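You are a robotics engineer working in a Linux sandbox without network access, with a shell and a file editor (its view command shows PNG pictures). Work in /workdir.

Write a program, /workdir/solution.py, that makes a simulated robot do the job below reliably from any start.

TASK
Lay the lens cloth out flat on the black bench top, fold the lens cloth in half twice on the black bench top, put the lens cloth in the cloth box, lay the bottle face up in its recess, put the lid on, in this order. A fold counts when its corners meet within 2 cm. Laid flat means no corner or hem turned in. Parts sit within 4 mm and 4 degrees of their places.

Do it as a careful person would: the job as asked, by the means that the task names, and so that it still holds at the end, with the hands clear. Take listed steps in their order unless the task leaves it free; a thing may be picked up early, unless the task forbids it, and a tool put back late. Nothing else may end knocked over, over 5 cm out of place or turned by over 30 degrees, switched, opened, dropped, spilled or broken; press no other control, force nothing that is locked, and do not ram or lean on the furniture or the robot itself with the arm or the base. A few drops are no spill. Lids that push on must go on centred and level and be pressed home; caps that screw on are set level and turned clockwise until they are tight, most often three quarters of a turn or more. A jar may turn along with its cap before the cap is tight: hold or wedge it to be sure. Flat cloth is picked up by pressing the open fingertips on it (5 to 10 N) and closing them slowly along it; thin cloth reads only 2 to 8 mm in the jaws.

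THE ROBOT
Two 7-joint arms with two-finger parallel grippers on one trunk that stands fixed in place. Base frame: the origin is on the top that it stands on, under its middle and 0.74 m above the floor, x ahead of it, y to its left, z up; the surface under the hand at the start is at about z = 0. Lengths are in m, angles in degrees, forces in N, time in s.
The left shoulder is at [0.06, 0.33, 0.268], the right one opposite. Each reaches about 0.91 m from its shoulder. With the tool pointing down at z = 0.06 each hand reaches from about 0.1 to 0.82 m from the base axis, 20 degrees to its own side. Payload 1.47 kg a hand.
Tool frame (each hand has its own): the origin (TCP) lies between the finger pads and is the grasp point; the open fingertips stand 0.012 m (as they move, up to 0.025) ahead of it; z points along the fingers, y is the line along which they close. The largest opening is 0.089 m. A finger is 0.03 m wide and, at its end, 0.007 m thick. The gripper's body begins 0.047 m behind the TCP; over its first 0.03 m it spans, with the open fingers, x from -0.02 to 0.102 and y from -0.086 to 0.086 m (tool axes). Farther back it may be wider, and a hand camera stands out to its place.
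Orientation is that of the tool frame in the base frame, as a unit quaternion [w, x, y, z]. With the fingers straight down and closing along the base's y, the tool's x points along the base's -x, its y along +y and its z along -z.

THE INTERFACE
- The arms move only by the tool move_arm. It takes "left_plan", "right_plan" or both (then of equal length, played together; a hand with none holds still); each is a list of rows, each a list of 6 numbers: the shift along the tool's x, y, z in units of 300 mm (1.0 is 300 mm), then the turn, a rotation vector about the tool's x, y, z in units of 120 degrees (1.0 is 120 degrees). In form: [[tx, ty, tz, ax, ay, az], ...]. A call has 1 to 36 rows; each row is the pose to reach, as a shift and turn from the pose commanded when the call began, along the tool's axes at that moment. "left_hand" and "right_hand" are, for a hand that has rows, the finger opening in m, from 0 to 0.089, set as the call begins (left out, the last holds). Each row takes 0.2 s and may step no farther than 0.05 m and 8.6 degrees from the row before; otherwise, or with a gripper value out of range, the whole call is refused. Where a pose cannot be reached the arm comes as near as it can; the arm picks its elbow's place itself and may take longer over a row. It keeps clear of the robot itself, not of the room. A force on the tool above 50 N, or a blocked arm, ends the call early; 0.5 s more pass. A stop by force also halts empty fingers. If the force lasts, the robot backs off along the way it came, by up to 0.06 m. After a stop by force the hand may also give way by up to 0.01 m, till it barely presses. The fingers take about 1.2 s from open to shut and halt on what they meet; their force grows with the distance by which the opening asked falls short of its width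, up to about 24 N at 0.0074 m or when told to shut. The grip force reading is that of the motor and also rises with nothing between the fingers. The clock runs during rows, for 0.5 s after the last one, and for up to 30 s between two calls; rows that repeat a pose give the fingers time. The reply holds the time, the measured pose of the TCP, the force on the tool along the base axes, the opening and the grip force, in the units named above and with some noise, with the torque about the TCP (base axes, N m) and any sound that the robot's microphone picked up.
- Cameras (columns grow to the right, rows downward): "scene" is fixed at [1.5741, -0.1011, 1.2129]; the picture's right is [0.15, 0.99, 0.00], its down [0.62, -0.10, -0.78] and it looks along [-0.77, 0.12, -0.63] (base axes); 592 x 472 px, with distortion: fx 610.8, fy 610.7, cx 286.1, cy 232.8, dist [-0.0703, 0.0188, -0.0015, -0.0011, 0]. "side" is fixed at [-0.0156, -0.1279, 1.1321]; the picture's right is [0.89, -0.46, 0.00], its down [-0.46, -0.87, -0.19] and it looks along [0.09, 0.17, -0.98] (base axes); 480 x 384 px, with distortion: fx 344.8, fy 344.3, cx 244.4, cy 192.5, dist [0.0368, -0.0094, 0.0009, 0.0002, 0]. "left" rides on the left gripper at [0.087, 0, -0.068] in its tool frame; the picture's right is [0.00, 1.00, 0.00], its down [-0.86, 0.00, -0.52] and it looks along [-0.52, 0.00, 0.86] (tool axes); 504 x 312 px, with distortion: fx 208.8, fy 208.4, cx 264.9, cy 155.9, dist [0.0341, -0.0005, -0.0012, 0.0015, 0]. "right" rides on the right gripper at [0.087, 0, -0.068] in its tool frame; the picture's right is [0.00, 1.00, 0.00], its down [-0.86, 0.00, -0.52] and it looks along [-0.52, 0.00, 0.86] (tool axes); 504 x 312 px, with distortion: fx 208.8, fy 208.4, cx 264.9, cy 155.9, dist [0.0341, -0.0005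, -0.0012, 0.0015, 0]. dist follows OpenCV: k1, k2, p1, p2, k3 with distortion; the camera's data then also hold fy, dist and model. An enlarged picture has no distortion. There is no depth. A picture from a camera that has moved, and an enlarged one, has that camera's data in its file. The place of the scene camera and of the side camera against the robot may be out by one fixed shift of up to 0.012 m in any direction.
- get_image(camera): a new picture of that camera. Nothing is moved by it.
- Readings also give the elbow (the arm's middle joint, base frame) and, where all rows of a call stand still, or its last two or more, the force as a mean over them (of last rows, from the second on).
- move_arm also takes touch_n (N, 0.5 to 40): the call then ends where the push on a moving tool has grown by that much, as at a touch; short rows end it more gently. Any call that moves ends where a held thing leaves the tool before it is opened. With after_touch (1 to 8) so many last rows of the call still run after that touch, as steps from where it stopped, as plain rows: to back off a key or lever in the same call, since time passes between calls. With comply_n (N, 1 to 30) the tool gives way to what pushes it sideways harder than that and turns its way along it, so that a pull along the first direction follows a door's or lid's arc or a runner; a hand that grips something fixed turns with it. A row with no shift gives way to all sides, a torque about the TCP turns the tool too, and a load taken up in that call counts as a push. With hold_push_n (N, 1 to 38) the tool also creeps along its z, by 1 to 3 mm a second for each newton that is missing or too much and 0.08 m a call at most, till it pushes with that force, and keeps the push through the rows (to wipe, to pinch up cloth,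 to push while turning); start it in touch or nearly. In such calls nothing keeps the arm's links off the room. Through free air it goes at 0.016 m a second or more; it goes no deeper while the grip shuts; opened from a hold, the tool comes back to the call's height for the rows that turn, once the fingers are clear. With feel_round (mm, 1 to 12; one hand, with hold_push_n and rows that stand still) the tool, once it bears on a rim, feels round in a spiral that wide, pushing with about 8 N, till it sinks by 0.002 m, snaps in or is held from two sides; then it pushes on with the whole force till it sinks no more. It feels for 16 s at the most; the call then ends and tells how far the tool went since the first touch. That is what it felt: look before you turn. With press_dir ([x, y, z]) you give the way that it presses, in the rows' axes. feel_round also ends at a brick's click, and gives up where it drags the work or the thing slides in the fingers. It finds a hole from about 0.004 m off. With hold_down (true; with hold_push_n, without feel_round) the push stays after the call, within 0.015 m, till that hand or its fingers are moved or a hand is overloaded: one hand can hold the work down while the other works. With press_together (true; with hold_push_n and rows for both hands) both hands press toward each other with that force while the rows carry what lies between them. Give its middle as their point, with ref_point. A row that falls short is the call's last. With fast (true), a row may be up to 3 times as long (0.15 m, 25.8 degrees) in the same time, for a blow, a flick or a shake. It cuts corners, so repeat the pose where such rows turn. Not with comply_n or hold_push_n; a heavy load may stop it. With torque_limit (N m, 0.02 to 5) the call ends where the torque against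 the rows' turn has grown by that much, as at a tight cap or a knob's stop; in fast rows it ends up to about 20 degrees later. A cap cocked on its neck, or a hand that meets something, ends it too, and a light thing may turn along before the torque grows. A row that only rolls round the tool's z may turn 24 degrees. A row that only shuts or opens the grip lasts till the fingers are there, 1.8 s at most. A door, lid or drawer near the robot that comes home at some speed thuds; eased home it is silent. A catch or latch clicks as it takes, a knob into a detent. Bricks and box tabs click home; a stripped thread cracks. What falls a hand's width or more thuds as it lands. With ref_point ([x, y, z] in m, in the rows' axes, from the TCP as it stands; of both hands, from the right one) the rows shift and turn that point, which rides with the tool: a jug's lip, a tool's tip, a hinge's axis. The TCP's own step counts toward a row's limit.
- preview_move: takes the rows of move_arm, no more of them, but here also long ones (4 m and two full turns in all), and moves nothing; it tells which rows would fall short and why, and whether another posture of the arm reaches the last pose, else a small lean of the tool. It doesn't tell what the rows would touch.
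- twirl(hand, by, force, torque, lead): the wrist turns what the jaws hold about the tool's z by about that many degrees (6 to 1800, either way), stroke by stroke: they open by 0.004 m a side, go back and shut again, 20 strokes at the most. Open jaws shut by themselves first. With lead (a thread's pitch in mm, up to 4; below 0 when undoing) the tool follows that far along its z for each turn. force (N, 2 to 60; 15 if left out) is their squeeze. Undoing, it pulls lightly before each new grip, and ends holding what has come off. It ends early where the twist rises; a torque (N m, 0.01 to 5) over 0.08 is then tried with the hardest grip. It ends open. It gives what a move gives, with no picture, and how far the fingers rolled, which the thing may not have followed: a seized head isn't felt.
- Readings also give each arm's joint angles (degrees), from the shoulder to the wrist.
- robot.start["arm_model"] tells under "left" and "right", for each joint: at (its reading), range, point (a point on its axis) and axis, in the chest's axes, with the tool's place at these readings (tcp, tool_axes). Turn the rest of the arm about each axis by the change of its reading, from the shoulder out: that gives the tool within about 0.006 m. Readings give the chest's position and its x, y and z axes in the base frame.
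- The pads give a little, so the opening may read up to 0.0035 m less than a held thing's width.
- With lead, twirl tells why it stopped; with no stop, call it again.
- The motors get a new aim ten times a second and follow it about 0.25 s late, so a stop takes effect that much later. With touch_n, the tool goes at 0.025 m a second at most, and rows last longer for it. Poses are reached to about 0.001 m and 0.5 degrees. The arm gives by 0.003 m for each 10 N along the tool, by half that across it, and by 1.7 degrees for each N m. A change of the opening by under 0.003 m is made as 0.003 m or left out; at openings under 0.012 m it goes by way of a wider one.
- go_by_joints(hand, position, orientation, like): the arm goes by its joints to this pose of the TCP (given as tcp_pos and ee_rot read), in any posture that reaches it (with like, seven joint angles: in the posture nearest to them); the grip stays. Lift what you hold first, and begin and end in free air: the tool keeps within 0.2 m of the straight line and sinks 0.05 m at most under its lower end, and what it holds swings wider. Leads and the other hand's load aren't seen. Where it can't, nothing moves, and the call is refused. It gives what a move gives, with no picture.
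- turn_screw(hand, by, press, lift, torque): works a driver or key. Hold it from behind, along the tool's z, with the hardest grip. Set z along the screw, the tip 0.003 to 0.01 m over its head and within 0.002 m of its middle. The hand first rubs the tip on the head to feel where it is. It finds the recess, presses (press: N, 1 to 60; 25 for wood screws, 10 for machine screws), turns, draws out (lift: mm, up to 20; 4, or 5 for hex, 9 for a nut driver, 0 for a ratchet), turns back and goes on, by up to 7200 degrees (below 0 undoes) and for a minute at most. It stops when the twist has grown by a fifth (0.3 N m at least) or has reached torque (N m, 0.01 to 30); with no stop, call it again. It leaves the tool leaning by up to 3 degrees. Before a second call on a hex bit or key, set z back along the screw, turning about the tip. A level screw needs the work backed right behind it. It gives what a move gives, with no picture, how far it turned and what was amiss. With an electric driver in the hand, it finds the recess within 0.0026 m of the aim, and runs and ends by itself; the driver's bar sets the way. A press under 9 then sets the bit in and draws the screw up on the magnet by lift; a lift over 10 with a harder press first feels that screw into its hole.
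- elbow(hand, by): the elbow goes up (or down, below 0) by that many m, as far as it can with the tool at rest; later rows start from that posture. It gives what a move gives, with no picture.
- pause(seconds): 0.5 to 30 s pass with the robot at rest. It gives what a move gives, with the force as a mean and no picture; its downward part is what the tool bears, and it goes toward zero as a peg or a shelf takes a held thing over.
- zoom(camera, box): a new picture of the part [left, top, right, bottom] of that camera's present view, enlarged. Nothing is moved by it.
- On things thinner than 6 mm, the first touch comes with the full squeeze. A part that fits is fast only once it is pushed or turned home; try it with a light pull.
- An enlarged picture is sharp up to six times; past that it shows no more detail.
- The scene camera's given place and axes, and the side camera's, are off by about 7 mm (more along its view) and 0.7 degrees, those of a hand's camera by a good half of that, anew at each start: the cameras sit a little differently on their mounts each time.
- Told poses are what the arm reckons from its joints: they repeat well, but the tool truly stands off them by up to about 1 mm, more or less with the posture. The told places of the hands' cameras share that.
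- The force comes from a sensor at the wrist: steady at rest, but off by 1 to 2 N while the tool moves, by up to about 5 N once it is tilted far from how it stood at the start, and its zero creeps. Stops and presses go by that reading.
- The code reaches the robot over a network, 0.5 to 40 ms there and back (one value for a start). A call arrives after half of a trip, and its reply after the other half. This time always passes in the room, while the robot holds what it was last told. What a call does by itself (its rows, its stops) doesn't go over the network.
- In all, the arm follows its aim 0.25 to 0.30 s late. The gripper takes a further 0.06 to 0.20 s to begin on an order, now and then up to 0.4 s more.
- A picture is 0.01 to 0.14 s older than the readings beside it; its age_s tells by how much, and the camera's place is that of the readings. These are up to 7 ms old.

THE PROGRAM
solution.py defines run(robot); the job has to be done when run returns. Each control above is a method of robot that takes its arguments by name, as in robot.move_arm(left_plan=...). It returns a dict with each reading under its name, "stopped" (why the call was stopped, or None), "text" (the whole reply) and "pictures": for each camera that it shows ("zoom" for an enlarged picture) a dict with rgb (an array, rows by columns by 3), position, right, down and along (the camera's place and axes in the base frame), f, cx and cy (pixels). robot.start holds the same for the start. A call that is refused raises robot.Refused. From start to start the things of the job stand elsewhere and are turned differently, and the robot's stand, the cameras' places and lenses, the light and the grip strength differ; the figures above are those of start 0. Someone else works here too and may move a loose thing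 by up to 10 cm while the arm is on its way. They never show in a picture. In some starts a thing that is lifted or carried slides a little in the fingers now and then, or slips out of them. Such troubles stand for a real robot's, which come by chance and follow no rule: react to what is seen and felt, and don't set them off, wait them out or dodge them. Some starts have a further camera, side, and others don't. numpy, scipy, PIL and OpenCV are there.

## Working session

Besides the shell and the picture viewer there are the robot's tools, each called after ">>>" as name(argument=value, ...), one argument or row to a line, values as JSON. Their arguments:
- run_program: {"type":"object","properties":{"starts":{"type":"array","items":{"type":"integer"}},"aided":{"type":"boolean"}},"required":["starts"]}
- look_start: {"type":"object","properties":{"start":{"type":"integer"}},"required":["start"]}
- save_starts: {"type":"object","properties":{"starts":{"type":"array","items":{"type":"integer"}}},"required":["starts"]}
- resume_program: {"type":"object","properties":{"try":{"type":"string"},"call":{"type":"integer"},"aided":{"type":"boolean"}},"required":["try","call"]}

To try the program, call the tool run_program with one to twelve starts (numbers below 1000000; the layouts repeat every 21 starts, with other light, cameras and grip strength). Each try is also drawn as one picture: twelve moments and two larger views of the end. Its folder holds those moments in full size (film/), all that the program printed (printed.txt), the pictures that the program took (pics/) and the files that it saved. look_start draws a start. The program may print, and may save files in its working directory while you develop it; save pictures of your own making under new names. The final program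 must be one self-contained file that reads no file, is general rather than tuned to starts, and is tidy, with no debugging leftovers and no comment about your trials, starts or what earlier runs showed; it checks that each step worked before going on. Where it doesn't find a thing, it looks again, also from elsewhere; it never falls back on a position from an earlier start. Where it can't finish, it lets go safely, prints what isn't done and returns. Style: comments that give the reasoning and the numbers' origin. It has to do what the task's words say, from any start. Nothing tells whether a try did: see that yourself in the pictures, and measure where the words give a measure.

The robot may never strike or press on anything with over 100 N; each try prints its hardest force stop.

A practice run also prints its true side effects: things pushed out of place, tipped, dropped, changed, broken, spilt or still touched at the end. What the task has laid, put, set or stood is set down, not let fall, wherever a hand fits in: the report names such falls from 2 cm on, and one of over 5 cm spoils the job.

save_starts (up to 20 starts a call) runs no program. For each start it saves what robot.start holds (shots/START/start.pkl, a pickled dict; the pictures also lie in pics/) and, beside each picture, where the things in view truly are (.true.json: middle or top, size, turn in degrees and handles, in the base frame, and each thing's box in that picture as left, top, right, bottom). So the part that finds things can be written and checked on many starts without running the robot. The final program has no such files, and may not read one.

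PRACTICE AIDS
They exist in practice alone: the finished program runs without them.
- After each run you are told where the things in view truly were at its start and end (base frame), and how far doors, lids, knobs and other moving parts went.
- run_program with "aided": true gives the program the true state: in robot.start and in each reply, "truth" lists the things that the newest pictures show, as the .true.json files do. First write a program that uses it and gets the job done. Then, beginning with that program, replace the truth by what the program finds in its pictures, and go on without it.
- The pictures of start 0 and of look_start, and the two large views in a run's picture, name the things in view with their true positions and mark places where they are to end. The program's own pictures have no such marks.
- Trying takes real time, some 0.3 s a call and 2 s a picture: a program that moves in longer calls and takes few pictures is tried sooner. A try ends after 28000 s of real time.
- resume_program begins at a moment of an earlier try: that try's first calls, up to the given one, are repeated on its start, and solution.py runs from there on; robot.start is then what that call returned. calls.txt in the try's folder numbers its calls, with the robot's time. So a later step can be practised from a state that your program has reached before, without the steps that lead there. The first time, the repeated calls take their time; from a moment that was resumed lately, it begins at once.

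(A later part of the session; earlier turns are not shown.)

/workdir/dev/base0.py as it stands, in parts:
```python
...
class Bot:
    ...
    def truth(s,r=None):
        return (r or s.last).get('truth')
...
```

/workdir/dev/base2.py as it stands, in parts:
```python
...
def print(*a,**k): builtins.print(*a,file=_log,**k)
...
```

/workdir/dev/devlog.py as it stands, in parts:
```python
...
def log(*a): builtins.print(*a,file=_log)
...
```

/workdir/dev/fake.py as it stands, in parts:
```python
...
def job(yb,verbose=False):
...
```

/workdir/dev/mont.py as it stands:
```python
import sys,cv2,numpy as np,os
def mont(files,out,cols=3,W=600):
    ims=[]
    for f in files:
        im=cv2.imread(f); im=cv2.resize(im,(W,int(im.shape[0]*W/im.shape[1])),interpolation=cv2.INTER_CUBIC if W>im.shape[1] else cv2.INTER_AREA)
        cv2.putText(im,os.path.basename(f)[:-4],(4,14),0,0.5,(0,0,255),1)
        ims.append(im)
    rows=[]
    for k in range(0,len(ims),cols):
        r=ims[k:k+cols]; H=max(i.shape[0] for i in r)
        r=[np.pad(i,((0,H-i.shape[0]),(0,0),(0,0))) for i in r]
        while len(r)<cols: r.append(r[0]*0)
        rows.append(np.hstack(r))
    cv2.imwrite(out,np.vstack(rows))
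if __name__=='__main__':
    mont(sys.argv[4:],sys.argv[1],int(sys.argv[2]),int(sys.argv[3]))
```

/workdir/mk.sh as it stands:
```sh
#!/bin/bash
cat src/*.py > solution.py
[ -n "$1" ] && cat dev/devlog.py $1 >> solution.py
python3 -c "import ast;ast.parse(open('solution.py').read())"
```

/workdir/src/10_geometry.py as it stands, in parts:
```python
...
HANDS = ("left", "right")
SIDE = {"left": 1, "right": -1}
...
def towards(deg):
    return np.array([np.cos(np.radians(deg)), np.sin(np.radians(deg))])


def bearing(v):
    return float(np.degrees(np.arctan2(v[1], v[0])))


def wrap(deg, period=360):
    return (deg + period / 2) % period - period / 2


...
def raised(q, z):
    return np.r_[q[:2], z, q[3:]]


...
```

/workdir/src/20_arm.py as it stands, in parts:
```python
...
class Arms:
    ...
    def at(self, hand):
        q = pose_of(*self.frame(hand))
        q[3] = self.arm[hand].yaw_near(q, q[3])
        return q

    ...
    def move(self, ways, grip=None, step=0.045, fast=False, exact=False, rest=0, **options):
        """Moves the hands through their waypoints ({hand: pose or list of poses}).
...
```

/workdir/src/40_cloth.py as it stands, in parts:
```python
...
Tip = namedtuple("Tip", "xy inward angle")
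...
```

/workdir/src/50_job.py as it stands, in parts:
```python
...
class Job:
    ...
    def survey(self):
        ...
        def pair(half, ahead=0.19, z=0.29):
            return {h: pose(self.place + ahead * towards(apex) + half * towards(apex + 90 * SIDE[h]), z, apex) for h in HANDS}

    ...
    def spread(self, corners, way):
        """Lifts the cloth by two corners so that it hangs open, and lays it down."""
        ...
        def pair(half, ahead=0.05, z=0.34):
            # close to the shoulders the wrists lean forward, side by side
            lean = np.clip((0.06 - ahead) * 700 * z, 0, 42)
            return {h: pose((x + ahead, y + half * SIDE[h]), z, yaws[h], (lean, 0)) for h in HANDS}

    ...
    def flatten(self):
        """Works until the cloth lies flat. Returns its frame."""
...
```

```bash
cd /workdir && cat src/50_job.py; cat dev/devlog.py dev/exp5.py dev/fake.py dev/off.py dev/lg.sh
```

```text
# ---------------------------------------------------------------------- job
BENCH_FRONT = 0.51
TIPS_DOWN = 0.026  # the TCP's height when the shut fingertips touch the bench
EMPTY = 0.001      # shut jaws read less than this only with nothing between them


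class Job:
    def __init__(self, robot):
        self.arms = Arms(robot)
        self.eyes = Eyes(self.arms)
        self.box = self.lid = self.bottle = self.place = None

    # ------------------------------------------------------------ getting ready
    def survey(self):
        arms, eyes = self.arms, self.eyes
        self.park()
        self.box = eyes.calibrate("left", BOX, eyes.find("left", BOX))
        arms.park("left")
        self.lid = eyes.calibrate("right", LID, eyes.find("right", LID))
        self.bottle = eyes.find("right", BOTTLE)
        # The flat cloth goes at the bench's front edge, clear of the box, and as nearly between
        # the shoulders as that allows, because both hands must reach its near corners.
        self.place = np.array([BENCH_FRONT - CLOTH / 2 - 0.012, min(0.04, self.box[1] - 0.29)])

    # ------------------------------------------------------------ handling cloth
    def holds(self, *hands):
        return all(EMPTY < self.arms.opening(h) < 0.012 for h in hands)

    def see_cloth(self, hand, xy=None, height=0.44):
        """The outline of the whole cloth, seen from above."""
        for place in [self.place if xy is None else xy] + SEARCH[hand]:
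            try:
                for _ in range(3):
                    outline = Outline(self.eyes.look(hand, np.array(place), height, 0.25, 0))
                    if outline.true.mean() > 0.97 or dist(outline.middle, place) < 0.03:
                        return outline
                    place = outline.middle
            except Trouble as trouble:
                print(f"looking for the cloth: {trouble}")
        raise Trouble("the cloth is not to be seen")

    def _closing_yaw(self, hand, xy, inward):
        """Closing along inward, with the cloth towards the other hand's side if the wrist allows."""
        yaw = inward + 90 * SIDE[hand]
        return yaw if abs(wrap(yaw - self.arms.arm[hand].heading(xy))) < 125 else yaw + 180

    def pinch(self, spots, opening):
        """Presses the open fingertips on the cloth ({hand: (xy, yaw)}), closes them slowly, and lifts
        a little. Returns whether all hands hold."""
        arms = self.arms
        poses = {h: arms.grasp_pose(h, xy, TIPS_DOWN, yaw) for h, (xy, yaw) in spots.items()}
        hands = list(poses)
        arms.move({h: [raised(q, 0.09), raised(q, 0.04)] for h, q in poses.items()}, grip=opening)
        arms.move({h: raised(q, 0.02) for h, q in poses.items()}, exact=True, touch_n=4)
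        arms.grip(hands, opening, rest=2, hold_push_n=8)
        for narrower in (0.03, 0.014, 0.0):
            self._squeeze(hands, narrower, hold_push_n=8)
        # A finger that drags on the bare bench spends part of the squeeze; a second try gets it all.
        weak = [h for h in hands if arms.now[h + "_grip_force"] < 12 and self.holds(h)]
        if weak:
            self._squeeze(weak, 0.009)
            self._squeeze(weak, 0.0)
        try:
            arms.rise(hands, 0.05)
        except Slip:
            return False
        return self.holds(*hands)

    def _squeeze(self, hands, opening, **options):
        try:
            self.arms.grip(hands, opening, **options)
        except Slip:  # cloth that bunches up between the fingers is taken for a loss
            self.arms.grip(hands, opening, **options)

    def take(self, hand, tip):
        """Pinches the cloth at that tip. A small bite gets a single layer most often, a larger one
        holds more surely. Returns the tip as it was last seen."""
        for bite, opening in ((0.016, 0.04), (0.022, 0.05), (0.025, 0.07), (0.035, 0.06)):
            yaw = self._closing_yaw(hand, tip.xy, tip.inward)
            closer = Outline(self.eyes.look(hand, tip.xy, 0.21, 0.09, yaw)).farthest(tip.inward + 180, tip.xy)
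            if dist(closer.xy, tip.xy) > 0.041:
                raise Trouble("the cloth has moved")
            tip = closer
            xy = tip.xy + bite * towards(tip.inward)
            if self.pinch({hand: (xy, self._closing_yaw(hand, xy, tip.inward))}, opening):
                return tip
            self.let_go(hand)
        raise Trouble("the cloth could not be pinched")

    def let_go(self, *hands):
        self.arms.grip(hands, 0.04)
        self.arms.rise(hands, 0.12, fast=True)

    def wipe_off(self, ways, length=0.045):
        """Lets go and strokes the pinched fold out, each hand along its bearing."""
        arms = self.arms
        arms.grip(list(ways), 0.03)
        strokes = {}
        for h in ways:
            stroke = [arms.arm[h].eased(shifted(arms.at(h), t * towards(ways[h]))) for t in np.linspace(0, length, 4)]
            strokes[h] = [raised(q, touch_height(q, 0.03) + 0.003) for q in stroke]
        arms.move(strokes)
        arms.rise(list(ways), 0.12, fast=True)

    def stretch(self, pair, first, last, pull):
        """Parts the hands (pair(half span) gives their poses) until the cloth pulls that hard.
        Returns half the span."""
        arms = self.arms
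        forces = []
        for half in np.arange(first, last, 0.005):
            poses = pair(half)
            arms.move(poses, rest=2)
            between = unit(poses["left"][:3] - poses["right"][:3])
            forces.append(np.subtract(arms.now["right_mean force"], arms.now["left_mean force"]) @ between / 2)
            if forces[-1] - forces[0] > pull:
                break
        if not self.holds(*HANDS):
            raise Slip("the cloth has slipped")
        return half

    # ------------------------------------------------------------ laying it flat
    def pinchable(self, hand, xy):
        """Whether that hand can get its fingers down there, clear of the other things."""
        if xy[0] > BENCH_FRONT or self.arms.arm[other(hand)].radius(xy) < 0.22:
            return False
        for frame, length, width in ((self.box, BOX.length, BOX.width), (self.bottle, 0.108, 0.034)):
            if outside(xy[None], frame, length, width)[0] < 0.035:
                return False
        return 0.17 < self.arms.arm[hand].radius(xy) < 0.70 and np.hypot(*xy) > 0.14

    def first_hold(self, outline):
        """Takes the cloth by its most outstanding tip. Returns the hand that has it."""
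        choices = [(dist(tip.xy, outline.middle) - 0.001 * tip.angle - 0.1 * abs(self.arms.arm[h].radius(tip.xy) - 0.4), h, tip)
                   for tip in outline.tips(170) for h in HANDS if self.pinchable(h, tip.xy + 0.02 * towards(tip.inward))]
        if not choices:
            raise Trouble("no tip of the cloth is in reach")
        _, hand, tip = max(choices, key=lambda choice: choice[0])
        self.arms.park(other(hand))
        self.take(hand, tip)
        return hand

    def trail(self, hand):
        """Lets the cloth hang from the hand and trails it down on the bench. What hung lowest is
        a corner, and is now the tail; the other hand takes it. Returns the trail's length."""
        arms, y, side = self.arms, self.place[1], SIDE[hand]
        way = [pose((0.37, y + side * out), z) for out, z in ((-0.15, 0.46), (0.07, 0.32), (0.23, 0.17), (0.33, 0.095))]
        arms.move({hand: [raised(arms.at(hand), 0.12), way[0]]}, rest=3)
        arms.move({hand: way[1:]})
        if not self.holds(hand):
            raise Slip("the cloth has slipped")
        outline = Outline(self.eyes.look(other(hand), np.array([0.36, y - side * 0.03]), 0.38, 0.25, 0))
        lengths = np.linalg.norm(outline.points - arms.at(hand)[:2], axis=1)
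        self.take(other(hand), outline.tip(int(np.argmax(lengths))))
        return lengths.max()

    def lay_triangle(self, outline):
        """From any state: finds two opposite corners, stretches the diagonal between them and lays the
        cloth down as a triangle. Returns the bearing of its apex."""
        arms = self.arms
        hand = self.first_hold(outline)
        for _ in range(4):
            # only from a corner does the cloth trail longer than a hem
            if self.trail(hand) > 0.345:
                break
            self.let_go(hand)
            arms.park(hand)
            hand = other(hand)
        # The triangle is half of the square that is to be. Turned over, its apex comes to the
        # near corner that is the easier to reach.
        apex = 45 if self.place[1] > 0 else -45

        def pair(half, ahead=0.19, z=0.29):
            return {h: pose(self.place + ahead * towards(apex) + half * towards(apex + 90 * SIDE[h]), z, apex) for h in HANDS}

        arms.move({h: [raised(arms.at(h), 0.14), pair(0.13)[h]] for h in HANDS})
        half = self.stretch(pair, 0.13, 0.205, 0.8) - 0.005
        print("diagonal", 2 * half)
        arms.move({h: [pair(half, ahead, z)[h] for ahead, z in ((0.19, 0.25), (0.08, 0.15), (0.02, 0.07), (0, 0.035))] for h in HANDS})
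        self.let_go(*HANDS)
        return apex

    def open_triangle(self, apex):
        """Turns the triangle's upper layer over."""
        arms = self.arms
        hand = "left" if apex < 0 else "right"
        arms.park(other(hand))
        outline = self.see_cloth(hand)
        heights = outline.points @ towards(apex)
        base = np.percentile(heights, 10)
        if heights.max() - base < 0.14:
            return
        self.take(hand, outline.farthest(apex))
        start = arms.at(hand)
        across = 2 * (start[:2] @ towards(apex) - base) - 0.04
        arms.move({hand: [raised(shifted(start, -across * (1 - np.cos(t)) / 2 * towards(apex)), 0.035 + 0.13 * np.sin(t))
                          for t in np.linspace(0.4, np.pi, 7)]})
        self.wipe_off({hand: apex + 180}, 0.035)

    def open_hem(self, outline):
        """The best hem to lift the cloth by, as ({hand: corner}, which way to lay it), or None.
        The cloth keeps the same face up, or its corners would be left turned over: so it is
        laid towards the robot (-1) or away from it (1) as it lies beyond the hem or before it."""
        choices = []
        for left, right in permutations(outline.tips(130), 2):
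            ahead = wrap(bearing(left.xy - right.xy) - 90)
            corners = {"left": left, "right": right}
            if not (0.25 < dist(left.xy, right.xy) < 0.325 and abs(ahead) < 115
                    and all(self.pinchable(h, tip.xy + 0.02 * towards(tip.inward)) for h, tip in corners.items())):
                continue
            for way in (1, -1):
                askew = [abs(wrap(tip.inward - ahead + SIDE[h] * (90 + 45 * way))) for h, tip in corners.items()]
                blunt = [abs(tip.angle - 90) for tip in corners.values()]
                cramped = [max(0, 0.22 - self.arms.arm[h].radius(tip.xy)) for h, tip in corners.items()]
                if max(askew) < 32 and max(blunt) < 40 and (way == 1 or abs(ahead) < 50):
                    choices.append((sum(blunt) + 0.3 * sum(askew) + 0.1 * abs(ahead) + 400 * sum(cramped), corners, way))
        return min(choices, key=lambda choice: choice[0])[1:] if choices else None

    def spread(self, corners, way):
        """Lifts the cloth by two corners so that it hangs open, and lays it down."""
        arms = self.arms
        yaws = {}
        arms.park(*HANDS)
        for hand in sorted(HANDS, key=lambda h: arms.arm[h].radius(corners[h].xy)):
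            inward = self.take(hand, corners[hand]).inward
            yaws[hand] = arms.at(hand)[3] + wrap(-SIDE[hand] * (90 + 45 * way) - inward)
        x, y = self.place

        def pair(half, ahead=0.05, z=0.34):
            # close to the shoulders the wrists lean forward, side by side
            lean = np.clip((0.06 - ahead) * 700 * z, 0, 42)
            return {h: pose((x + ahead, y + half * SIDE[h]), z, yaws[h], (lean, 0)) for h in HANDS}

        arms.move({h: [raised(arms.at(h), 0.09), pair(0.11, 0.04, 0.2)[h], pair(0.11)[h]] for h in HANDS})
        half = self.stretch(pair, 0.11, 0.15, 1.0) - 0.003
        print("hem", 2 * half)
        # The lower hem touches down at the square's other side. From there the hands come down at
        # 45 degrees, so the cloth is laid without sliding, and at the end they draw it just taut.
        course = [(-0.15 if way > 0 else -0.17, 0.32), (-0.10, 0.255), (0.05, 0.10), (0.10, 0.047), (0.125, 0.032)]
        arms.move({h: pair(half, way * course[0][0], course[0][1])[h] for h in HANDS}, rest=2)
        arms.move({h: [pair(half, way * ahead, z)[h] for ahead, z in course[1:]] for h in HANDS}, step=0.035)
        self.wipe_off({h: SIDE[h] * (90 - 45 * way) for h in HANDS}, 0.035)

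    def recover(self):
        """Sets down whatever cloth the hands hold, and clears them away."""
        arms = self.arms
        holding = [h for h in HANDS if arms.opening(h) < 0.012]
        if holding and max(arms.at(h)[2] for h in holding) > 0.07:
            arms.rise(holding, 0.12)
            arms.move({h: [pose(self.place + [0, 0.12 * SIDE[h]], z) for z in (max(arms.at(h)[2], 0.12), 0.06)] for h in holding})
        if holding:
            arms.grip(holding, 0.04)
        arms.rise(HANDS, 0.12)
        self.park()

    def park(self):
        try:
            self.arms.park("right", "left")
        except Trouble:
            self.arms.park("left", "right")

    def flatten(self):
        """Works until the cloth lies flat. Returns its frame."""
        spreads = 0
        for _ in range(14):
            try:
                self.arms.park("left")
                outline = self.see_cloth("right")
                frame, stray, gaps = outline.fit(CLOTH, CLOTH)
                print(f"cloth: {outline.share:.2f} of its area shows, stray {stray:.3f}, corners {gaps.round(3)}")
                if stray < 0.008 and gaps.max() < 0.010:
                    return frame
                hem = self.open_hem(outline) if outline.share > 0.55 and spreads < 3 else None
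                if hem:
                    spreads += 1
                    self.spread(*hem)
                else:
                    spreads = 0
                    self.open_triangle(self.lay_triangle(outline))
            except Trouble as trouble:
                print(f"laying the cloth flat: {trouble}")
                self.recover()
        raise Trouble("the cloth would not lie flat")
# ---- development only
import time, pickle, builtins
np.set_printoptions(precision=3, suppress=True, linewidth=200)
_log=open('log.txt','w',buffering=1)
def log(*a): builtins.print(*a,file=_log)
class Spy:
    def __init__(s,robot):
        s._r=robot; s.start=dict(robot.start); s.Refused=robot.Refused; s.t0=time.time(); s.n=0; s.truth={}; s.k=0; s.t=0
        if 'arm_model' not in s.start:
            s.start['arm_model']=ARM_MODEL
        s._truth(s.start)
    def _truth(s,r):
        for t in r.get('truth') or []:
            if 'centre' in t: s.truth[t['name']]=t
    def __getattr__(s,name):
        def call(**kw):
            r=getattr(s._r,name)(**kw); s.n+=1; s._truth(r); s.t=r.get('time',s.t)
            hs=[h for h in HANDS if h+'_plan' in kw or kw.get('hand')==h]
            log('[#%d %.0fs real %.0f] %s'%(s.n,s.t,time.time()-s.t0,name),{k:(len(v) if k.endswith('plan') else v) for k,v in kw.items() if k not in('position','orientation','like','hand')})
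            if name!='preview_move':
              for h in hs:
                w,x,y,z=r[h+'_ee_rot']
                log('    ',h,pose_of(r[h+'_tcp_pos'],Rot.from_quat([x,y,z,w])),'F',r[h+'_force'],'w',r[h+'_gripper_width'],r[h+'_grip_force'],'j',[int(x) for x in r[h+'_joint angles']])
            extra=[l for l in r['text'].split('\n') if not l.startswith(('time:','left_','right_','chest','left joints allow','right joints allow','stops so far','hardest press'))]
            if extra and hs: log('   !!',extra)
            if name=='zoom': s.keep(kw['camera'],r['pictures']['zoom'])
            return r
        return call
    def cloth(s):
        t=s.truth.get('lens cloth')
        if t: log('   cloth',t['own_corners'],t['lies_open'],'top',t['top_z'])
        return t
    def keep(s,name,pic,marks=(),z=0.):
        t=s.cloth(); im=pic['rgb'].copy()
        if t:
            for i,u in enumerate(project(pic,t['own_corners'])):
                if np.abs(u).max()<3000:
                    cv2.putText(im,str(i),(int(u[0])+3,int(u[1])),0,0.6,(255,0,0),2); cv2.circle(im,(int(u[0]),int(u[1])),2,(255,0,0),-1)
        for m in marks:
            u=project(pic,[m[0],m[1],z]); cv2.circle(im,(int(u[0]),int(u[1])),5,(0,0,255),2)
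        s.k=s.n
        cv2.imwrite('s%03d_%s.png'%(s.k,name),im[:,:,::-1])
        pickle.dump((pic,dict(s.truth)),open('s%03d_%s.pkl'%(s.k,name),'wb'))
ARM_MODEL= {'left': {'at': [69.17, -42.2, -40.83, 129.87, -26.18, 85.11, -141.07], 'range': [[-175.0, 175.0], [-116.0, 118.0], [-175.0, 175.0], [-3.0, 181.0], [-175.0, 175.0], [-95.0, 178.0], [-175.0, 175.0]], 'point': [[0.06, 0.33, 0.0], [0.06, 0.33, 0.0], [-0.01, 0.514, 0.2171], [0.0326, 0.4987, 0.2438], [0.3241, 0.3071, 0.284], [0.3241, 0.3071, 0.284], [0.3833, 0.2593, 0.1871]], 'axis': [[0.0, 0.0, -1.0], [0.9347, 0.3555, 0.0], [0.2388, -0.6278, -0.7408], [0.535, 0.7217, -0.4392], [-0.7751, 0.6262, 0.0848], [0.6285, 0.7778, 0.0004], [-0.0006, -0.0001, 1.0]], 'slides': [False, False, False, False, False, False, False], 'tcp': [0.3833, 0.2593, 0.0373], 'tool_axes': [[-1.0, 0.0002, -0.0006], [0.0002, 1.0, 0.0001], [0.0006, 0.0001, -1.0]]}, 'right': {'at': [50.14, -17.7, -12.27, 114.66, -3.75, 82.61, -141.08], 'range': [[-175.0, 175.0], [-116.0, 118.0], [-175.0, 175.0], [-3.0, 181.0], [-175.0, 175.0], [-95.0, 178.0], [-175.0, 175.0]], 'point': [[0.06, -0.33, 0.0], [0.06, -0.33, 0.0], [0.0029, -0.3984, 0.2792], [0.0428, -0.368, 0.2948], [0.318, -0.1524, 0.3278], [0.318, -0.1524, 0.3278], [0.3772, -0.1046, 0.2308]], 'axis': [[0.0, 0.0, 1.0], [-0.7676, 0.641, 0.0], [-0.1948, -0.2333, 0.9527], [-0.6202, 0.7817, 0.0646], [0.7718, 0.6229, -0.1276], [-0.6281, 0.7781, -0.0003], [0.001, 0.0004, -1.0]], 'slides': [False, False, False, False, False, False, False], 'tcp': [0.3774, -0.1045, 0.081], 'tool_axes': [[-1.0, 0.0002, -0.001], [0.0002, 1.0, 0.0004], [0.001, 0.0004, -1.0]]}}

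def project(pic,X):
    d=(np.asarray(X,float)-pic['position'])@np.array([pic['right'],pic['down'],pic['along']]).T
    z=np.maximum(d[...,2],1e-6)
    return np.stack([pic['cx']+pic['f']*d[...,0]/z,pic['cy']+pic['f']*d[...,1]/z],-1)
def run(robot):
    try: main(Spy(robot))
    except Exception as e:
        import traceback; log(traceback.format_exc()); builtins.print('EXC',repr(e)[:100])
def state(J,tag):
    t=J.arms.robot.truth['lens cloth']; log('STATE',tag,J.arms.robot.n); print(tag,'#%d'%J.arms.robot.n,'open',t['lies_open'],end='; ')
def main(r):
    J=Job(r); J.survey()
    b=r.truth['cleaner bottle']; print('bottle err',((J.bottle[:2]-b['centre'][:2])*1000).round(1),round(wrap(J.bottle[2]-b['yaw']),1))
    pickle.dump((J.eyes.error,J.eyes.cast,(J.box,J.lid,J.bottle,J.place)),open('err.pkl','wb'))
    o=J.see_cloth('right')
    a=J.lay_triangle(o)
    J.open_triangle(a)
    h='left' if a<0 else 'right'
    o=J.see_cloth(h); state(J,'flip'); print('share %.2f'%o.share,[(t.xy.round(2),round(t.inward),round(t.angle)) for t in o.tips()])
    c=J.near_hem(o)
    if c:
        J.arms.park(h)
        J.spread(c); J.arms.park('right'); o=J.see_cloth('left'); state(J,'spread'); print('share %.2f'%o.share,o.fit(.3,.3))
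exec(open('/workdir/dev/off.py').read())
class Fake:
    class Refused(Exception): pass
    def __init__(s,start=5,verbose=True):
        s.start=pickle.load(open(f'/workdir/shots/{start}/start.pkl','rb')); s.v=verbose
        ch=np.array(s.start['chest position']); s.arm={h:Arm(h,s.start['arm_model'][h],ch) for h in HANDS}
        s.j={h:np.array(s.start[h+'_joint angles'],float) for h in HANDS}; s.w={h:0.089 for h in HANDS}
    def reply(s):
        r=dict(stopped=None,text='')
        for h in HANDS:
            p,R=s.arm[h].forward(s.j[h])[:2]; x,y,z,w=Rot.from_matrix(R).as_quat()
            r.update({h+'_tcp_pos':p,h+'_ee_rot':[w,x,y,z],h+'_joint angles':s.j[h],h+'_gripper_width':max(s.w[h],0.002),h+'_grip_force':20,h+'_mean force':[0,0,0],h+'_force':[0,0,0]})
        return r
    def get_image(s,camera): return s.start
    def go_by_joints(s,hand,like,**k): s.j[hand]=np.array(like); return s.reply()
    def move_arm(s,**k):
        for h in HANDS:
            if h+'_plan' in k:
                p,R=s.arm[h].forward(s.j[h])[:2]; R=Rot.from_matrix(R)
                for row in k[h+'_plan']:
                    q=pose_of(p+R.apply(np.array(row[:3])*0.3),R*Rot.from_rotvec(np.array(row[3:])*120,degrees=True)); s.j[h]=s.arm[h].follow(s.j[h],q)
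                s.w[h]=k.get(h+'_hand',s.w[h])
                if s.v and len(k[h+'_plan'])>3: print('  ',h,q.round(2),s.j[h].round().astype(int),'room %.3f'%s.arm[h].room(s.j[h]))
        return s.reply()
def job(yb,verbose=False):
    J=Job(Fake(verbose=verbose)); J.park(); J.box=np.array([0.305,yb+0.35,0]); J.bottle=np.array([0,-0.6,0]); J.lid=np.array([0.35,-0.7,0])
    J.place=np.array([0.348,min(0.04,J.box[1]-0.29)])
    def take(hand,tip):
        A=J.arms; yaw=J._closing_yaw(hand,tip.xy,tip.inward); A.hop(hand,A.view_pose(hand,tip.xy,0.21,[yaw]))
        xy=tip.xy+0.016*towards(tip.inward); J.pinch({hand:(xy,yaw)},0.04); print('   take',hand,A.at(hand).round(2)); return tip
    J.take=take
    return J
import pickle,numpy as np,glob,json,sys
for f in sorted(glob.glob('/workdir/src/*.py')): exec(open(f).read())
np.set_printoptions(precision=4,suppress=True,linewidth=200)
def load(run,k,cal=True):
    f=glob.glob(f'/workdir/runs/{run}/s{k:03d}_*.pkl')[0]; p,t=pickle.load(open(f,'rb')); h=f.split('_')[-1][:-4]
    e=glob.glob(f'/workdir/runs/{run}/err.pkl')
    if e and cal:
        err,cast=pickle.load(open(e[0],'rb'))[:2]; return View(p,cast[h]).remounted(err[h]),t
    return View(p),t
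def ortho(v,F,a,b,z,res=0.00025,grid=0.01):
    al=np.arange(a[0],a[1],res); ac=np.arange(b[0],b[1],res)
    im=np.ascontiguousarray(np.clip(np.moveaxis(v.sample(np.array(F,float),al,ac,z),0,2),0,255).astype(np.uint8))
    for x in np.arange(np.ceil(a[0]/grid),a[1]/grid-.01):
        r=int(round((x*grid-a[0])/res)); im[r,::6]=(255,0,0); cv2.putText(im,'%d'%(x*grid*1000),(2,r),0,0.35,(255,255,0))
    for y in np.arange(np.ceil(b[0]/grid),b[1]/grid-.01):
        c=int(round((y*grid-b[0])/res)); im[::6,c]=(255,0,0); cv2.putText(im,'%d'%(y*grid*1000),(c,12),0,0.35,(255,255,0))
    return im
#!/bin/bash
# lg.sh run n : last n call lines, compact
grep -v "^   cloth" runs/$1/log.txt | awk '/^Traceback/{exit} {print}' | tail -$2 | sed -E "s/real [0-9]+//; s/'//g; s/ +/ /g" | cut -c1-190
grep -E "line [0-9]+, in" runs/$1/log.txt | sed -E 's/.*in //' | tr '\n' '>' ; echo
```

View /workdir/start0/pics/000_scene.png

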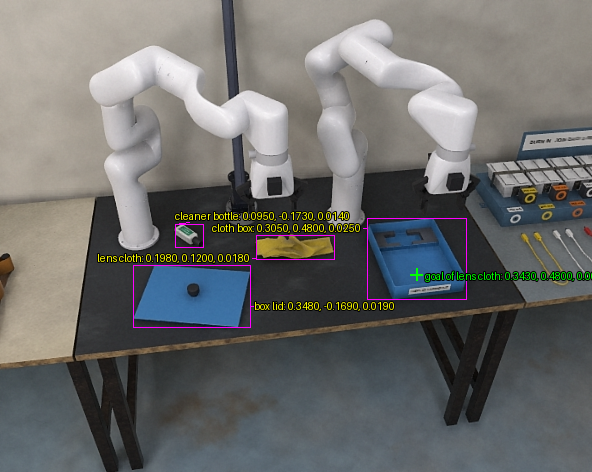

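```bash
cd /workdir && ls runs | tail -12; cat shots/5/pics/*scene*.true.json | head -c 3000; ls runs/023_start20 | head -50
```

```text
021_start2
021_start5
022_start0
022_start10
022_start17
022_start2
023_start1
023_start19
023_start2
023_start20
023_start3
023_start5
{"time_s": 0.0, "things": [{"name": "lens cloth", "centre": [0.212, 0.088, 0.022], "corners": [[0.086, 0.146, 0.001], [0.22, 0.002, 0.001], [0.287, 0.049, 0.026], [0.151, 0.206, 0.005]], "top_z": 0.063, "own_corners": [[0.271, 0.034, 0.001], [0.192, 0.08, 0.001], [0.086, 0.146, 0.001], [0.159, 0.085, 0.005]], "lies_open": 0.2, "box": [321, 222, 394, 274]}, {"name": "black bench top", "top": [0.165, 0.03, 0.0], "size": [1.21, 0.69], "yaw": 90.0}, {"name": "cloth box", "top": [0.343, 0.38, 0.004], "size": [0.2, 0.196], "yaw": 90.0}, {"name": "cleaner bottle", "centre": [0.127, -0.17, 0.014], "size": [0.108, 0.034, 0.028], "yaw": -157.0, "tilt": 0, "foot_top_z": [0.0, 0.028], "box": [232, 225, 261, 256]}, {"name": "box lid", "centre": [0.344, -0.381, 0.019], "size": [0.214, 0.284, 0.038], "yaw": -168.0, "tilt": 0, "foot_top_z": [0.0, 0.038], "box": [80, 266, 233, 375]}, {"name": "cloth box", "centre": [0.305, 0.38, 0.025], "size": [0.21, 0.28, 0.05], "yaw": 90.0, "tilt": 0, "foot_top_z": [0.0, 0.05], "box": [422, 215, 567, 317]}]}calls.txt
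err.pkl
film
film.png
log.txt
pics
printed.txt
s006_left.pkl
s006_left.png
s008_left.pkl
s008_left.png
s010_left.pkl
s010_left.png
s012_left.pkl
s012_left.png
s014_left.pkl
s014_left.png
s017_right.pkl
s017_right.png
s019_right.pkl
s019_right.png
s021_right.pkl
s021_right.png
s023_right.pkl
s023_right.png
s025_right.pkl
s025_right.png
s027_right.pkl
s027_right.png
s029_right.pkl
s029_right.png
s031_right.pkl
s031_right.png
s033_right.pkl
s033_right.png
s035_right.pkl
s035_right.png
s038_left.pkl
s038_left.png
s049_right.pkl
s049_right.png
s051_right.pkl
s051_right.png
s068_left.pkl
s068_left.png
s070_left.pkl
s070_left.png
s102_right.pkl
s102_right.png
s104_right.pkl
```

```bash
cd /workdir && python3 - <<'E'
s=open('src/50_job.py').read()
old="""        arms.move({h: [raised(arms.at(h), 0.09), pair(0.11, 0.04, 0.2)[h], pair(0.11)[h]] for h in HANDS})
"""
new="""        # the hem swings round its middle, so that the hands keep their distance
        askew = bearing(arms.at("left")[:2] - arms.at("right")[:2]) - 90
        halfway = {h: (raised(arms.at(h), 0.09) + pair(0.12, 0.04, 0.2)[h]) / 2 for h in HANDS}
        middle = (halfway["left"][:2] + halfway["right"][:2]) / 2
        arms.move({h: [raised(arms.at(h), 0.09), np.r_[middle + 0.13 * towards(askew / 2 + 90 * SIDE[h]), halfway[h][2:]],
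                       pair(0.12, 0.04, 0.2)[h], pair(0.11)[h]] for h in HANDS})
"""
assert old in s
open('src/50_job.py','w').write(s.replace(old,new))
E
cat > dev/t2.py <<'E'
exec(open('/workdir/dev/fake.py').read())
for yb in (0.03,-0.07,-0.17):
  for ahead,way in ((0,1),(0,-1),(90,1),(-90,1),(45,1),(-45,1)):
    J=job(yb)
    c={h:Tip(J.place+0.15*way*towards(ahead)+0.15*SIDE[h]*towards(ahead+90),wrap(ahead-SIDE[h]*(90+45*way)),90) for h in HANDS}
    try:
        J.take2=J.take
        import io,contextlib
        with contextlib.redirect_stdout(io.StringIO()): J.spread(c,way)
        print(yb,ahead,way,'ok')
    except Trouble as t:
        import traceback; print(yb,ahead,way,t,[ (f.name,f.lineno) for f in traceback.extract_tb(t.__traceback__)][1:3])
E
python3 dev/t2.py
```

```text
0.03 0 1 ok
0.03 0 -1 ok
0.03 90 1 the arms would meet [('spread', 237), ('move', 233)]
0.03 -90 1 ok
0.03 45 1 ok
0.03 -45 1 ok
-0.07 0 1 ok
-0.07 0 -1 ok
-0.07 90 1 ok
-0.07 -90 1 ok
-0.07 45 1 ok
-0.07 -45 1 ok
-0.17 0 1 ok
-0.17 0 -1 ok
-0.17 90 1 ok
-0.17 -90 1 ok
-0.17 45 1 ok
-0.17 -45 1 ok
```

```bash
cd /workdir && cat > dev/exp5.py <<'E'
def print(*a):
    log('PRINT',*a); builtins.print(*a,end=' | ')
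def watch(J,names):
    r=J.arms.robot
    for n in names:
        def w(n=n,f=getattr(J,n)):
            def g(*a,**k):
                log('BEGIN',n,r.n); builtins.print('%s#%d'%(n,r.n),end=' '); return f(*a,**k)
            return g
        setattr(J,n,w())
    f0=J.see_cloth
    def see(*a,**k):
        o=f0(*a,**k); t=r.truth['lens cloth']; log('STATE',r.n,t['lies_open']); builtins.print('[#%d open %s]'%(r.n,t['lies_open']),end=' '); return o
    J.see_cloth=see
def main(r):
    J=Job(r); J.survey()
    pickle.dump((J.eyes.error,J.eyes.cast,(J.box,J.lid,J.bottle,J.place)),open('err.pkl','wb'))
    watch(J,['lay_triangle','spread'])
    J.flatten()
    print('FLAT at',r.t)
E
sed -i 's/for _ in range(14):/for _ in range(7):/' src/50_job.py; ./mk.sh dev/exp5.py
```

```text
(no output)
```

>>> run_program(
  starts=[1,3,5,13,20,2],
  aided=true,
)

```text
start 1: the program ran to its end; ended at 719 s after 436 calls; force stops 0; side effects: none; picture: runs/024_start1/film.png
truly, at the start (base frame, m): lens cloth middle [0.234, -0.017, 0.021], its own corners [[0.276, -0.08, 0.001], [0.208, -0.026, 0.001], [0.163, 0.104, 0.001], [0.221, -0.018, 0.063]], 18% lying open; black bench top top [0.165, 0.03, 0.0], turned 90.0 degrees; cloth box top [0.343, 0.38, 0.004], turned 90.0 degrees; cleaner bottle middle [0.036, -0.148, 0.014], turned -133.0 degrees; box lid middle [0.333, -0.354, 0.019], turned -161.0 degrees; cloth box middle [0.305, 0.38, 0.025], turned 90.0 degrees
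truly, at the end (base frame, m): lens cloth middle [0.335, 0.025, 0.01], its own corners [[0.211, 0.186, 0.024], [0.339, 0.058, 0.001], [0.481, -0.086, 0.017], [0.262, -0.052, 0.015]], 46% lying open; black bench top top [0.165, 0.03, 0.0], turned 90.0 degrees; cloth box top [0.343, 0.38, 0.004], turned 90.0 degrees; cleaner bottle middle [0.036, -0.148, 0.014], turned -133.0 degrees; box lid middle [0.333, -0.354, 0.019], turned -161.0 degrees; cloth box middle [0.305, 0.38, 0.025], turned 90.0 degrees; yellow test lead middle [0.373, 0.786, 0.003]; yellow lead plug middle [0.253, 0.764, 0.006], turned 90.0 degrees
[#35 open 0.18] cloth: 0.19 of its area shows, stray 0.059, corners [0.279 0.06  0.008 0.228] | lay_triangle#35 diagonal 0.3900000000000001 | [#101 open 0.47] [#119 open 0.53] cloth: 0.57 of its area shows, stray 0.116, corners [0.162 0.149 0.001 0.005] | lay_triangle#119 diagonal 0.3500000000000001 | [#177 open 0.52] [#195 open 0.67] cloth: 0.75 of its area shows, stray 0.073, corners [0.006 0.025 0.015 0.097] | spread#195 hem 0.264 | [#233 open 0.96] cloth: 1.08 of its area shows, stray 0.014, corners [0.004 0.013 0.001 0.005] | spread#233 hem 0.264 | [#271 open 0.97] cloth: 1.09 of its area shows, stray 0.011, corners [0.011 0.002 0.007 0.007] | spread#271 hem 0.264 | [#309 open 0.99] cloth: 1.11 of its area shows, stray 0.014, corners [0.008 0.01  0.005 0.007] | lay_triangle#309 diagonal 0.3700000000000001 | [#357 open 0.47] [#373 open 0.57] cloth: 0.62 of its area shows, stray 0.117, corners [0.049 0.003 0.166 0.004] | lay_triangle#373 diagonal 0.3900000000000001 | [#421 open 0.38] EXC Trouble('the cloth would not lie flat')

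start 3: the program ran to its end; ended at 847 s after 496 calls; force stops 0; side effects: none; picture: runs/024_start3/film.png
truly, at the start (base frame, m): lens cloth middle [0.309, -0.167, 0.02], its own corners [[0.348, -0.232, 0.001], [0.278, -0.173, 0.011], [0.236, -0.047, 0.001], [0.305, -0.158, 0.071]], 19% lying open; black bench top top [0.165, -0.17, 0.0], turned 90.0 degrees; cloth box top [0.343, 0.18, 0.004], turned 90.0 degrees; cleaner bottle middle [0.108, -0.567, 0.014], turned 136.0 degrees; box lid middle [0.371, -0.488, 0.019], turned -172.0 degrees; cloth box middle [0.305, 0.18, 0.025], turned 90.0 degrees; red tape gun middle [0.302, -1.043, 0.029], turned -175.0 degrees
truly, at the end (base frame, m): lens cloth middle [0.296, -0.06, 0.005], its own corners [[0.456, 0.072, 0.008], [0.188, 0.045, 0.001], [0.148, -0.195, 0.005], [0.393, -0.144, 0.015]], 64% lying open; black bench top top [0.165, -0.17, 0.0], turned 90.0 degrees; cloth box top [0.343, 0.182, 0.004], turned 89.0 degrees; cleaner bottle middle [0.108, -0.567, 0.014], turned 136.0 degrees; box lid middle [0.371, -0.488, 0.019], turned -172.0 degrees; cloth box middle [0.305, 0.182, 0.025], turned 89.0 degrees
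[#34 open 0.19] cloth: 0.20 of its area shows, stray 0.061, corners [0.215 0.274 0.071 0.013] | lay_triangle#34 diagonal 0.3800000000000001 | [#114 open 0.53] [#133 open 0.67] cloth: 0.74 of its area shows, stray 0.047, corners [0.006 0.063 0.004 0.029] | spread#133 hem 0.264 | [#171 open 0.97] cloth: 1.07 of its area shows, stray 0.013, corners [0.007 0.008 0.012 0.   ] | spread#171 laying the cloth flat: the arms would meet | [#200 open 0.96] cloth: 1.07 of its area shows, stray 0.012, corners [0.004 0.01  0.006 0.008] | spread#200 hem 0.254 | [#239 open 0.99] cloth: 1.10 of its area shows, stray 0.015, corners [0.006 0.006 0.008 0.006] | lay_triangle#239 diagonal 0.3900000000000001 | [#287 open 0.46] [#306 open 0.5] cloth: 0.54 of its area shows, stray 0.115, corners [0.154 0.162 0.005 0.001] | lay_triangle#306 diagonal 0.3800000000000001 | [#354 open 0.39] [#371 open 0.45] cloth: 0.47 of its area shows, stray 0.132, corners [0.172 0.178 0.005 0.001] | lay_triangle#371 diagonal 0.33000000000000007 | [#481 open 0.46] EXC Trouble('the cloth would not lie flat')

start 5: the program ran to its end; ended at 760 s after 456 calls; force stops 0; side effects: none; picture: runs/024_start5/film.png
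truly, at the start (base frame, m): lens cloth middle [0.212, 0.088, 0.022], its own corners [[0.271, 0.034, 0.001], [0.192, 0.08, 0.001], [0.086, 0.146, 0.001], [0.159, 0.085, 0.005]], 20% lying open; black bench top top [0.165, 0.03, 0.0], turned 90.0 degrees; cloth box top [0.343, 0.38, 0.004], turned 90.0 degrees; cleaner bottle middle [0.127, -0.17, 0.014], turned -157.0 degrees; box lid middle [0.344, -0.381, 0.019], turned -168.0 degrees; cloth box middle [0.305, 0.38, 0.025], turned 90.0 degrees
truly, at the end (base frame, m): lens cloth middle [0.326, 0.017, 0.006], its own corners [[0.169, 0.149, 0.001], [0.216, -0.092, 0.007], [0.489, -0.095, 0.001], [0.404, 0.094, 0.001]], 60% lying open; black bench top top [0.165, 0.03, 0.0], turned 90.0 degrees; cloth box top [0.343, 0.38, 0.004], turned 90.0 degrees; cleaner bottle middle [0.115, -0.181, 0.014], turned -157.0 degrees; box lid middle [0.344, -0.381, 0.019], turned -168.0 degrees; cloth box middle [0.305, 0.38, 0.025], turned 90.0 degrees
[#33 open 0.2] cloth: 0.21 of its area shows, stray 0.070, corners [0.286 0.198 0.01  0.1  ] | lay_triangle#33 diagonal 0.3600000000000001 | [#96 open 0.5] [#114 open 0.5] cloth: 0.53 of its area shows, stray 0.123, corners [0.152 0.174 0.004 0.01 ] | lay_triangle#114 diagonal 0.3900000000000001 | [#162 open 0.55] [#180 open 0.74] cloth: 0.81 of its area shows, stray 0.029, corners [0.004 0.033 0.002 0.041] | spread#180 hem 0.274 | [#219 open 0.99] cloth: 1.10 of its area shows, stray 0.011, corners [0.006 0.003 0.006 0.006] | spread#219 hem 0.264 | [#259 open 0.99] cloth: 1.11 of its area shows, stray 0.011, corners [0.006 0.    0.009 0.001] | spread#259 hem 0.264 | [#299 open 0.97] cloth: 1.09 of its area shows, stray 0.014, corners [0.004 0.007 0.009 0.004] | lay_triangle#299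 diagonal 0.3700000000000001 | [#362 open 0.43] [#380 open 0.52] cloth: 0.57 of its area shows, stray 0.117, corners [0.165 0.149 0.001 0.004] | lay_triangle#380 diagonal 0.3800000000000001 | [#441 open 0.42] EXC Trouble('the cloth would not lie flat')

start 13: the program ran to its end; ended at 15 s after 14 calls; force stops 0; side effects: none; picture: runs/024_start13/film.png
truly, at the start (base frame, m): lens cloth middle [0.237, -0.118, 0.02], its own corners [[0.248, -0.2, 0.001], [0.221, -0.121, 0.001], [0.251, 0.019, 0.001], [0.206, -0.124, 0.045]], 17% lying open; black bench top top [0.165, -0.07, 0.0], turned 90.0 degrees; cloth box top [0.343, 0.28, 0.004], turned 90.0 degrees; cleaner bottle middle [0.163, -0.485, 0.014], turned -74.0 degrees; box lid middle [0.381, -0.435, 0.019], turned 10.0 degrees; red tape gun middle [0.301, -0.943, 0.029], turned -175.0 degrees; cloth box middle [0.305, 0.28, 0.025], turned 90.0 degrees
truly, at the end (base frame, m): lens cloth middle [0.237, -0.118, 0.02], its own corners [[0.248, -0.2, 0.001], [0.221, -0.121, 0.001], [0.251, 0.019, 0.001], [0.206, -0.124, 0.045]], 17% lying open; black bench top top [0.165, -0.07, 0.0], turned 90.0 degrees; cloth box top [0.343, 0.28, 0.004], turned 90.0 degrees; cleaner bottle middle [0.163, -0.485, 0.014], turned -74.0 degrees; box lid middle [0.381, -0.435, 0.019], turned 10.0 degrees; cloth box middle [0.305, 0.28, 0.025], turned 90.0 degrees
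EXC Trouble('the box was not seen from all sides')

start 20: the program ran to its end; ended at 904 s after 537 calls; force stops 0; side effects: none; picture: runs/024_start20/film.png
truly, at the start (base frame, m): lens cloth middle [0.278, -0.141, 0.02], its own corners [[0.316, -0.208, 0.001], [0.248, -0.148, 0.001], [0.176, -0.042, 0.001], [0.246, -0.15, 0.035]], 19% lying open; black bench top top [0.165, -0.17, 0.0], turned 90.0 degrees; cloth box top [0.343, 0.18, 0.004], turned 90.0 degrees; cleaner bottle middle [0.051, -0.566, 0.014], turned 157.0 degrees; box lid middle [0.331, -0.604, 0.019], turned 110.0 degrees; cloth box middle [0.305, 0.18, 0.025], turned 90.0 degrees
truly, at the end (base frame, m): lens cloth middle [0.319, -0.157, 0.011], its own corners [[0.257, -0.253, 0.001], [0.323, -0.205, 0.006], [0.462, 0.009, 0.007], [0.292, -0.184, 0.001]], 30% lying open; black bench top top [0.165, -0.17, 0.0], turned 90.0 degrees; cloth box top [0.331, 0.2, 0.004], turned 81.0 degrees; cleaner bottle middle [0.051, -0.566, 0.014], turned 157.0 degrees; box lid middle [0.331, -0.604, 0.019], turned 110.0 degrees
[#36 open 0.19] cloth: 0.20 of its area shows, stray 0.065, corners [0.207 0.277 0.078 0.008] | lay_triangle#36 diagonal 0.3900000000000001 | [#101 open 0.58] [#120 open 0.87] cloth: 0.97 of its area shows, stray 0.020, corners [0.028 0.012 0.01  0.01 ] | lay_triangle#120 diagonal 0.3700000000000001 | [#168 open 0.58] [#189 open 0.58] cloth: 0.64 of its area shows, stray 0.105, corners [0.037 0.123 0.01  0.044] | lay_triangle#189 diagonal 0.3500000000000001 | [#259 open 0.45] [#278 open 0.64] cloth: 0.71 of its area shows, stray 0.084, corners [0.001 0.016 0.085 0.055] | spread#278 hem 0.274 | [#319 open 0.94] cloth: 1.05 of its area shows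, stray 0.015, corners [0.001 0.001 0.006 0.008] | lay_triangle#319 diagonal 0.3500000000000001 | [#378 open 0.58] [#395 open 0.71] cloth: 0.79 of its area shows, stray 0.043, corners [0.023 0.019 0.006 0.055] | lay_triangle#395 diagonal 0.3900000000000001 | [#442 open 0.47] [#461 open 0.45] cloth: 0.47 of its area shows, stray 0.126, corners [0.18  0.165 0.001 0.001] | lay_triangle#461 diagonal 0.30000000000000004 | [#537 open 0.3] EXC Trouble('the cloth would not lie flat')

start 2: the program ran to its end; ended at 626 s after 371 calls; force stops 0; side effects: none; picture: runs/024_start2/film.png
truly, at the start (base frame, m): lens cloth middle [0.244, 0.02, 0.02], its own corners [[0.269, -0.047, 0.001], [0.246, 0.034, 0.001], [0.214, 0.162, 0.001], [0.307, 0.046, 0.001]], 20% lying open; black bench top top [0.165, 0.03, 0.0], turned 90.0 degrees; cloth box top [0.343, 0.38, 0.004], turned 90.0 degrees; cleaner bottle middle [0.023, -0.206, 0.014], turned -93.0 degrees; box lid middle [0.331, -0.409, 0.019], turned 87.0 degrees; cloth box middle [0.305, 0.38, 0.025], turned 90.0 degrees
truly, at the end (base frame, m): lens cloth middle [0.352, 0.056, 0.002], its own corners [[0.198, -0.103, 0.001], [0.203, 0.199, 0.001], [0.489, 0.163, 0.001], [0.502, -0.085, 0.008]], 96% lying open; black bench top top [0.165, 0.03, 0.0], turned 90.0 degrees; cloth box top [0.343, 0.38, 0.004], turned 90.0 degrees; cleaner bottle middle [0.023, -0.206, 0.014], turned -93.0 degrees; box lid middle [0.331, -0.409, 0.019], turned 87.0 degrees; cloth box middle [0.305, 0.38, 0.025], turned 90.0 degrees
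[#32 open 0.2] cloth: 0.21 of its area shows, stray 0.098, corners [0.002 0.071 0.271 0.224] | lay_triangle#32 diagonal 0.3900000000000001 | [#99 open 0.53] [#117 open 0.83] cloth: 0.92 of its area shows, stray 0.022, corners [0.02  0.004 0.019 0.024] | spread#117 hem 0.264 | [#157 open 1.0] cloth: 1.11 of its area shows, stray 0.011, corners [0.001 0.008 0.001 0.008] | spread#157 hem 0.264 | [#197 open 0.99] cloth: 1.11 of its area shows, stray 0.013, corners [0.006 0.008 0.006 0.009] | spread#197 hem 0.264 | [#237 open 0.99] cloth: 1.11 of its area shows, stray 0.013, corners [0.009 0.005 0.008 0.006] | lay_triangle#237 diagonal 0.3900000000000001 | [#287 open 0.49] [#303 open 0.89] cloth: 0.99 of its area shows, stray 0.018, corners [0.001 0.023 0.001 0.017] | spread#303 hem 0.234 | [#340 open 0.96] cloth: 1.06 of its area shows, stray 0.013, corners [0.015 0.016 0.004 0.006] | spread#340 hem 0.234 | EXC Trouble('the cloth would not lie flat')
```

```bash
cd /workdir && python3 dev/mont.py /tmp/m.png 3 504 runs/024_start2/s157_*.png runs/024_start2/s197_*.png runs/024_start5/s219_*.png runs/024_start1/s233_*.png runs/024_start3/s171_*.png runs/024_start20/s319_*.png; grep -A1 -E "^\[#(157|197|237) " runs/024_start2/log.txt | grep cloth
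```

```text
   cloth [[0.185, 0.201, 0.001], [0.202, -0.104, 0.005], [0.506, -0.108, 0.005], [0.496, 0.196, 0.001]] 1.0 top 0.012
   cloth [[0.197, 0.223, 0.001], [0.195, -0.081, 0.01], [0.496, -0.11, 0.005], [0.502, 0.19, 0.001]] 0.99 top 0.012
   cloth [[0.195, 0.222, 0.001], [0.193, -0.082, 0.01], [0.494, -0.11, 0.006], [0.498, 0.191, 0.001]] 0.99 top 0.012
```

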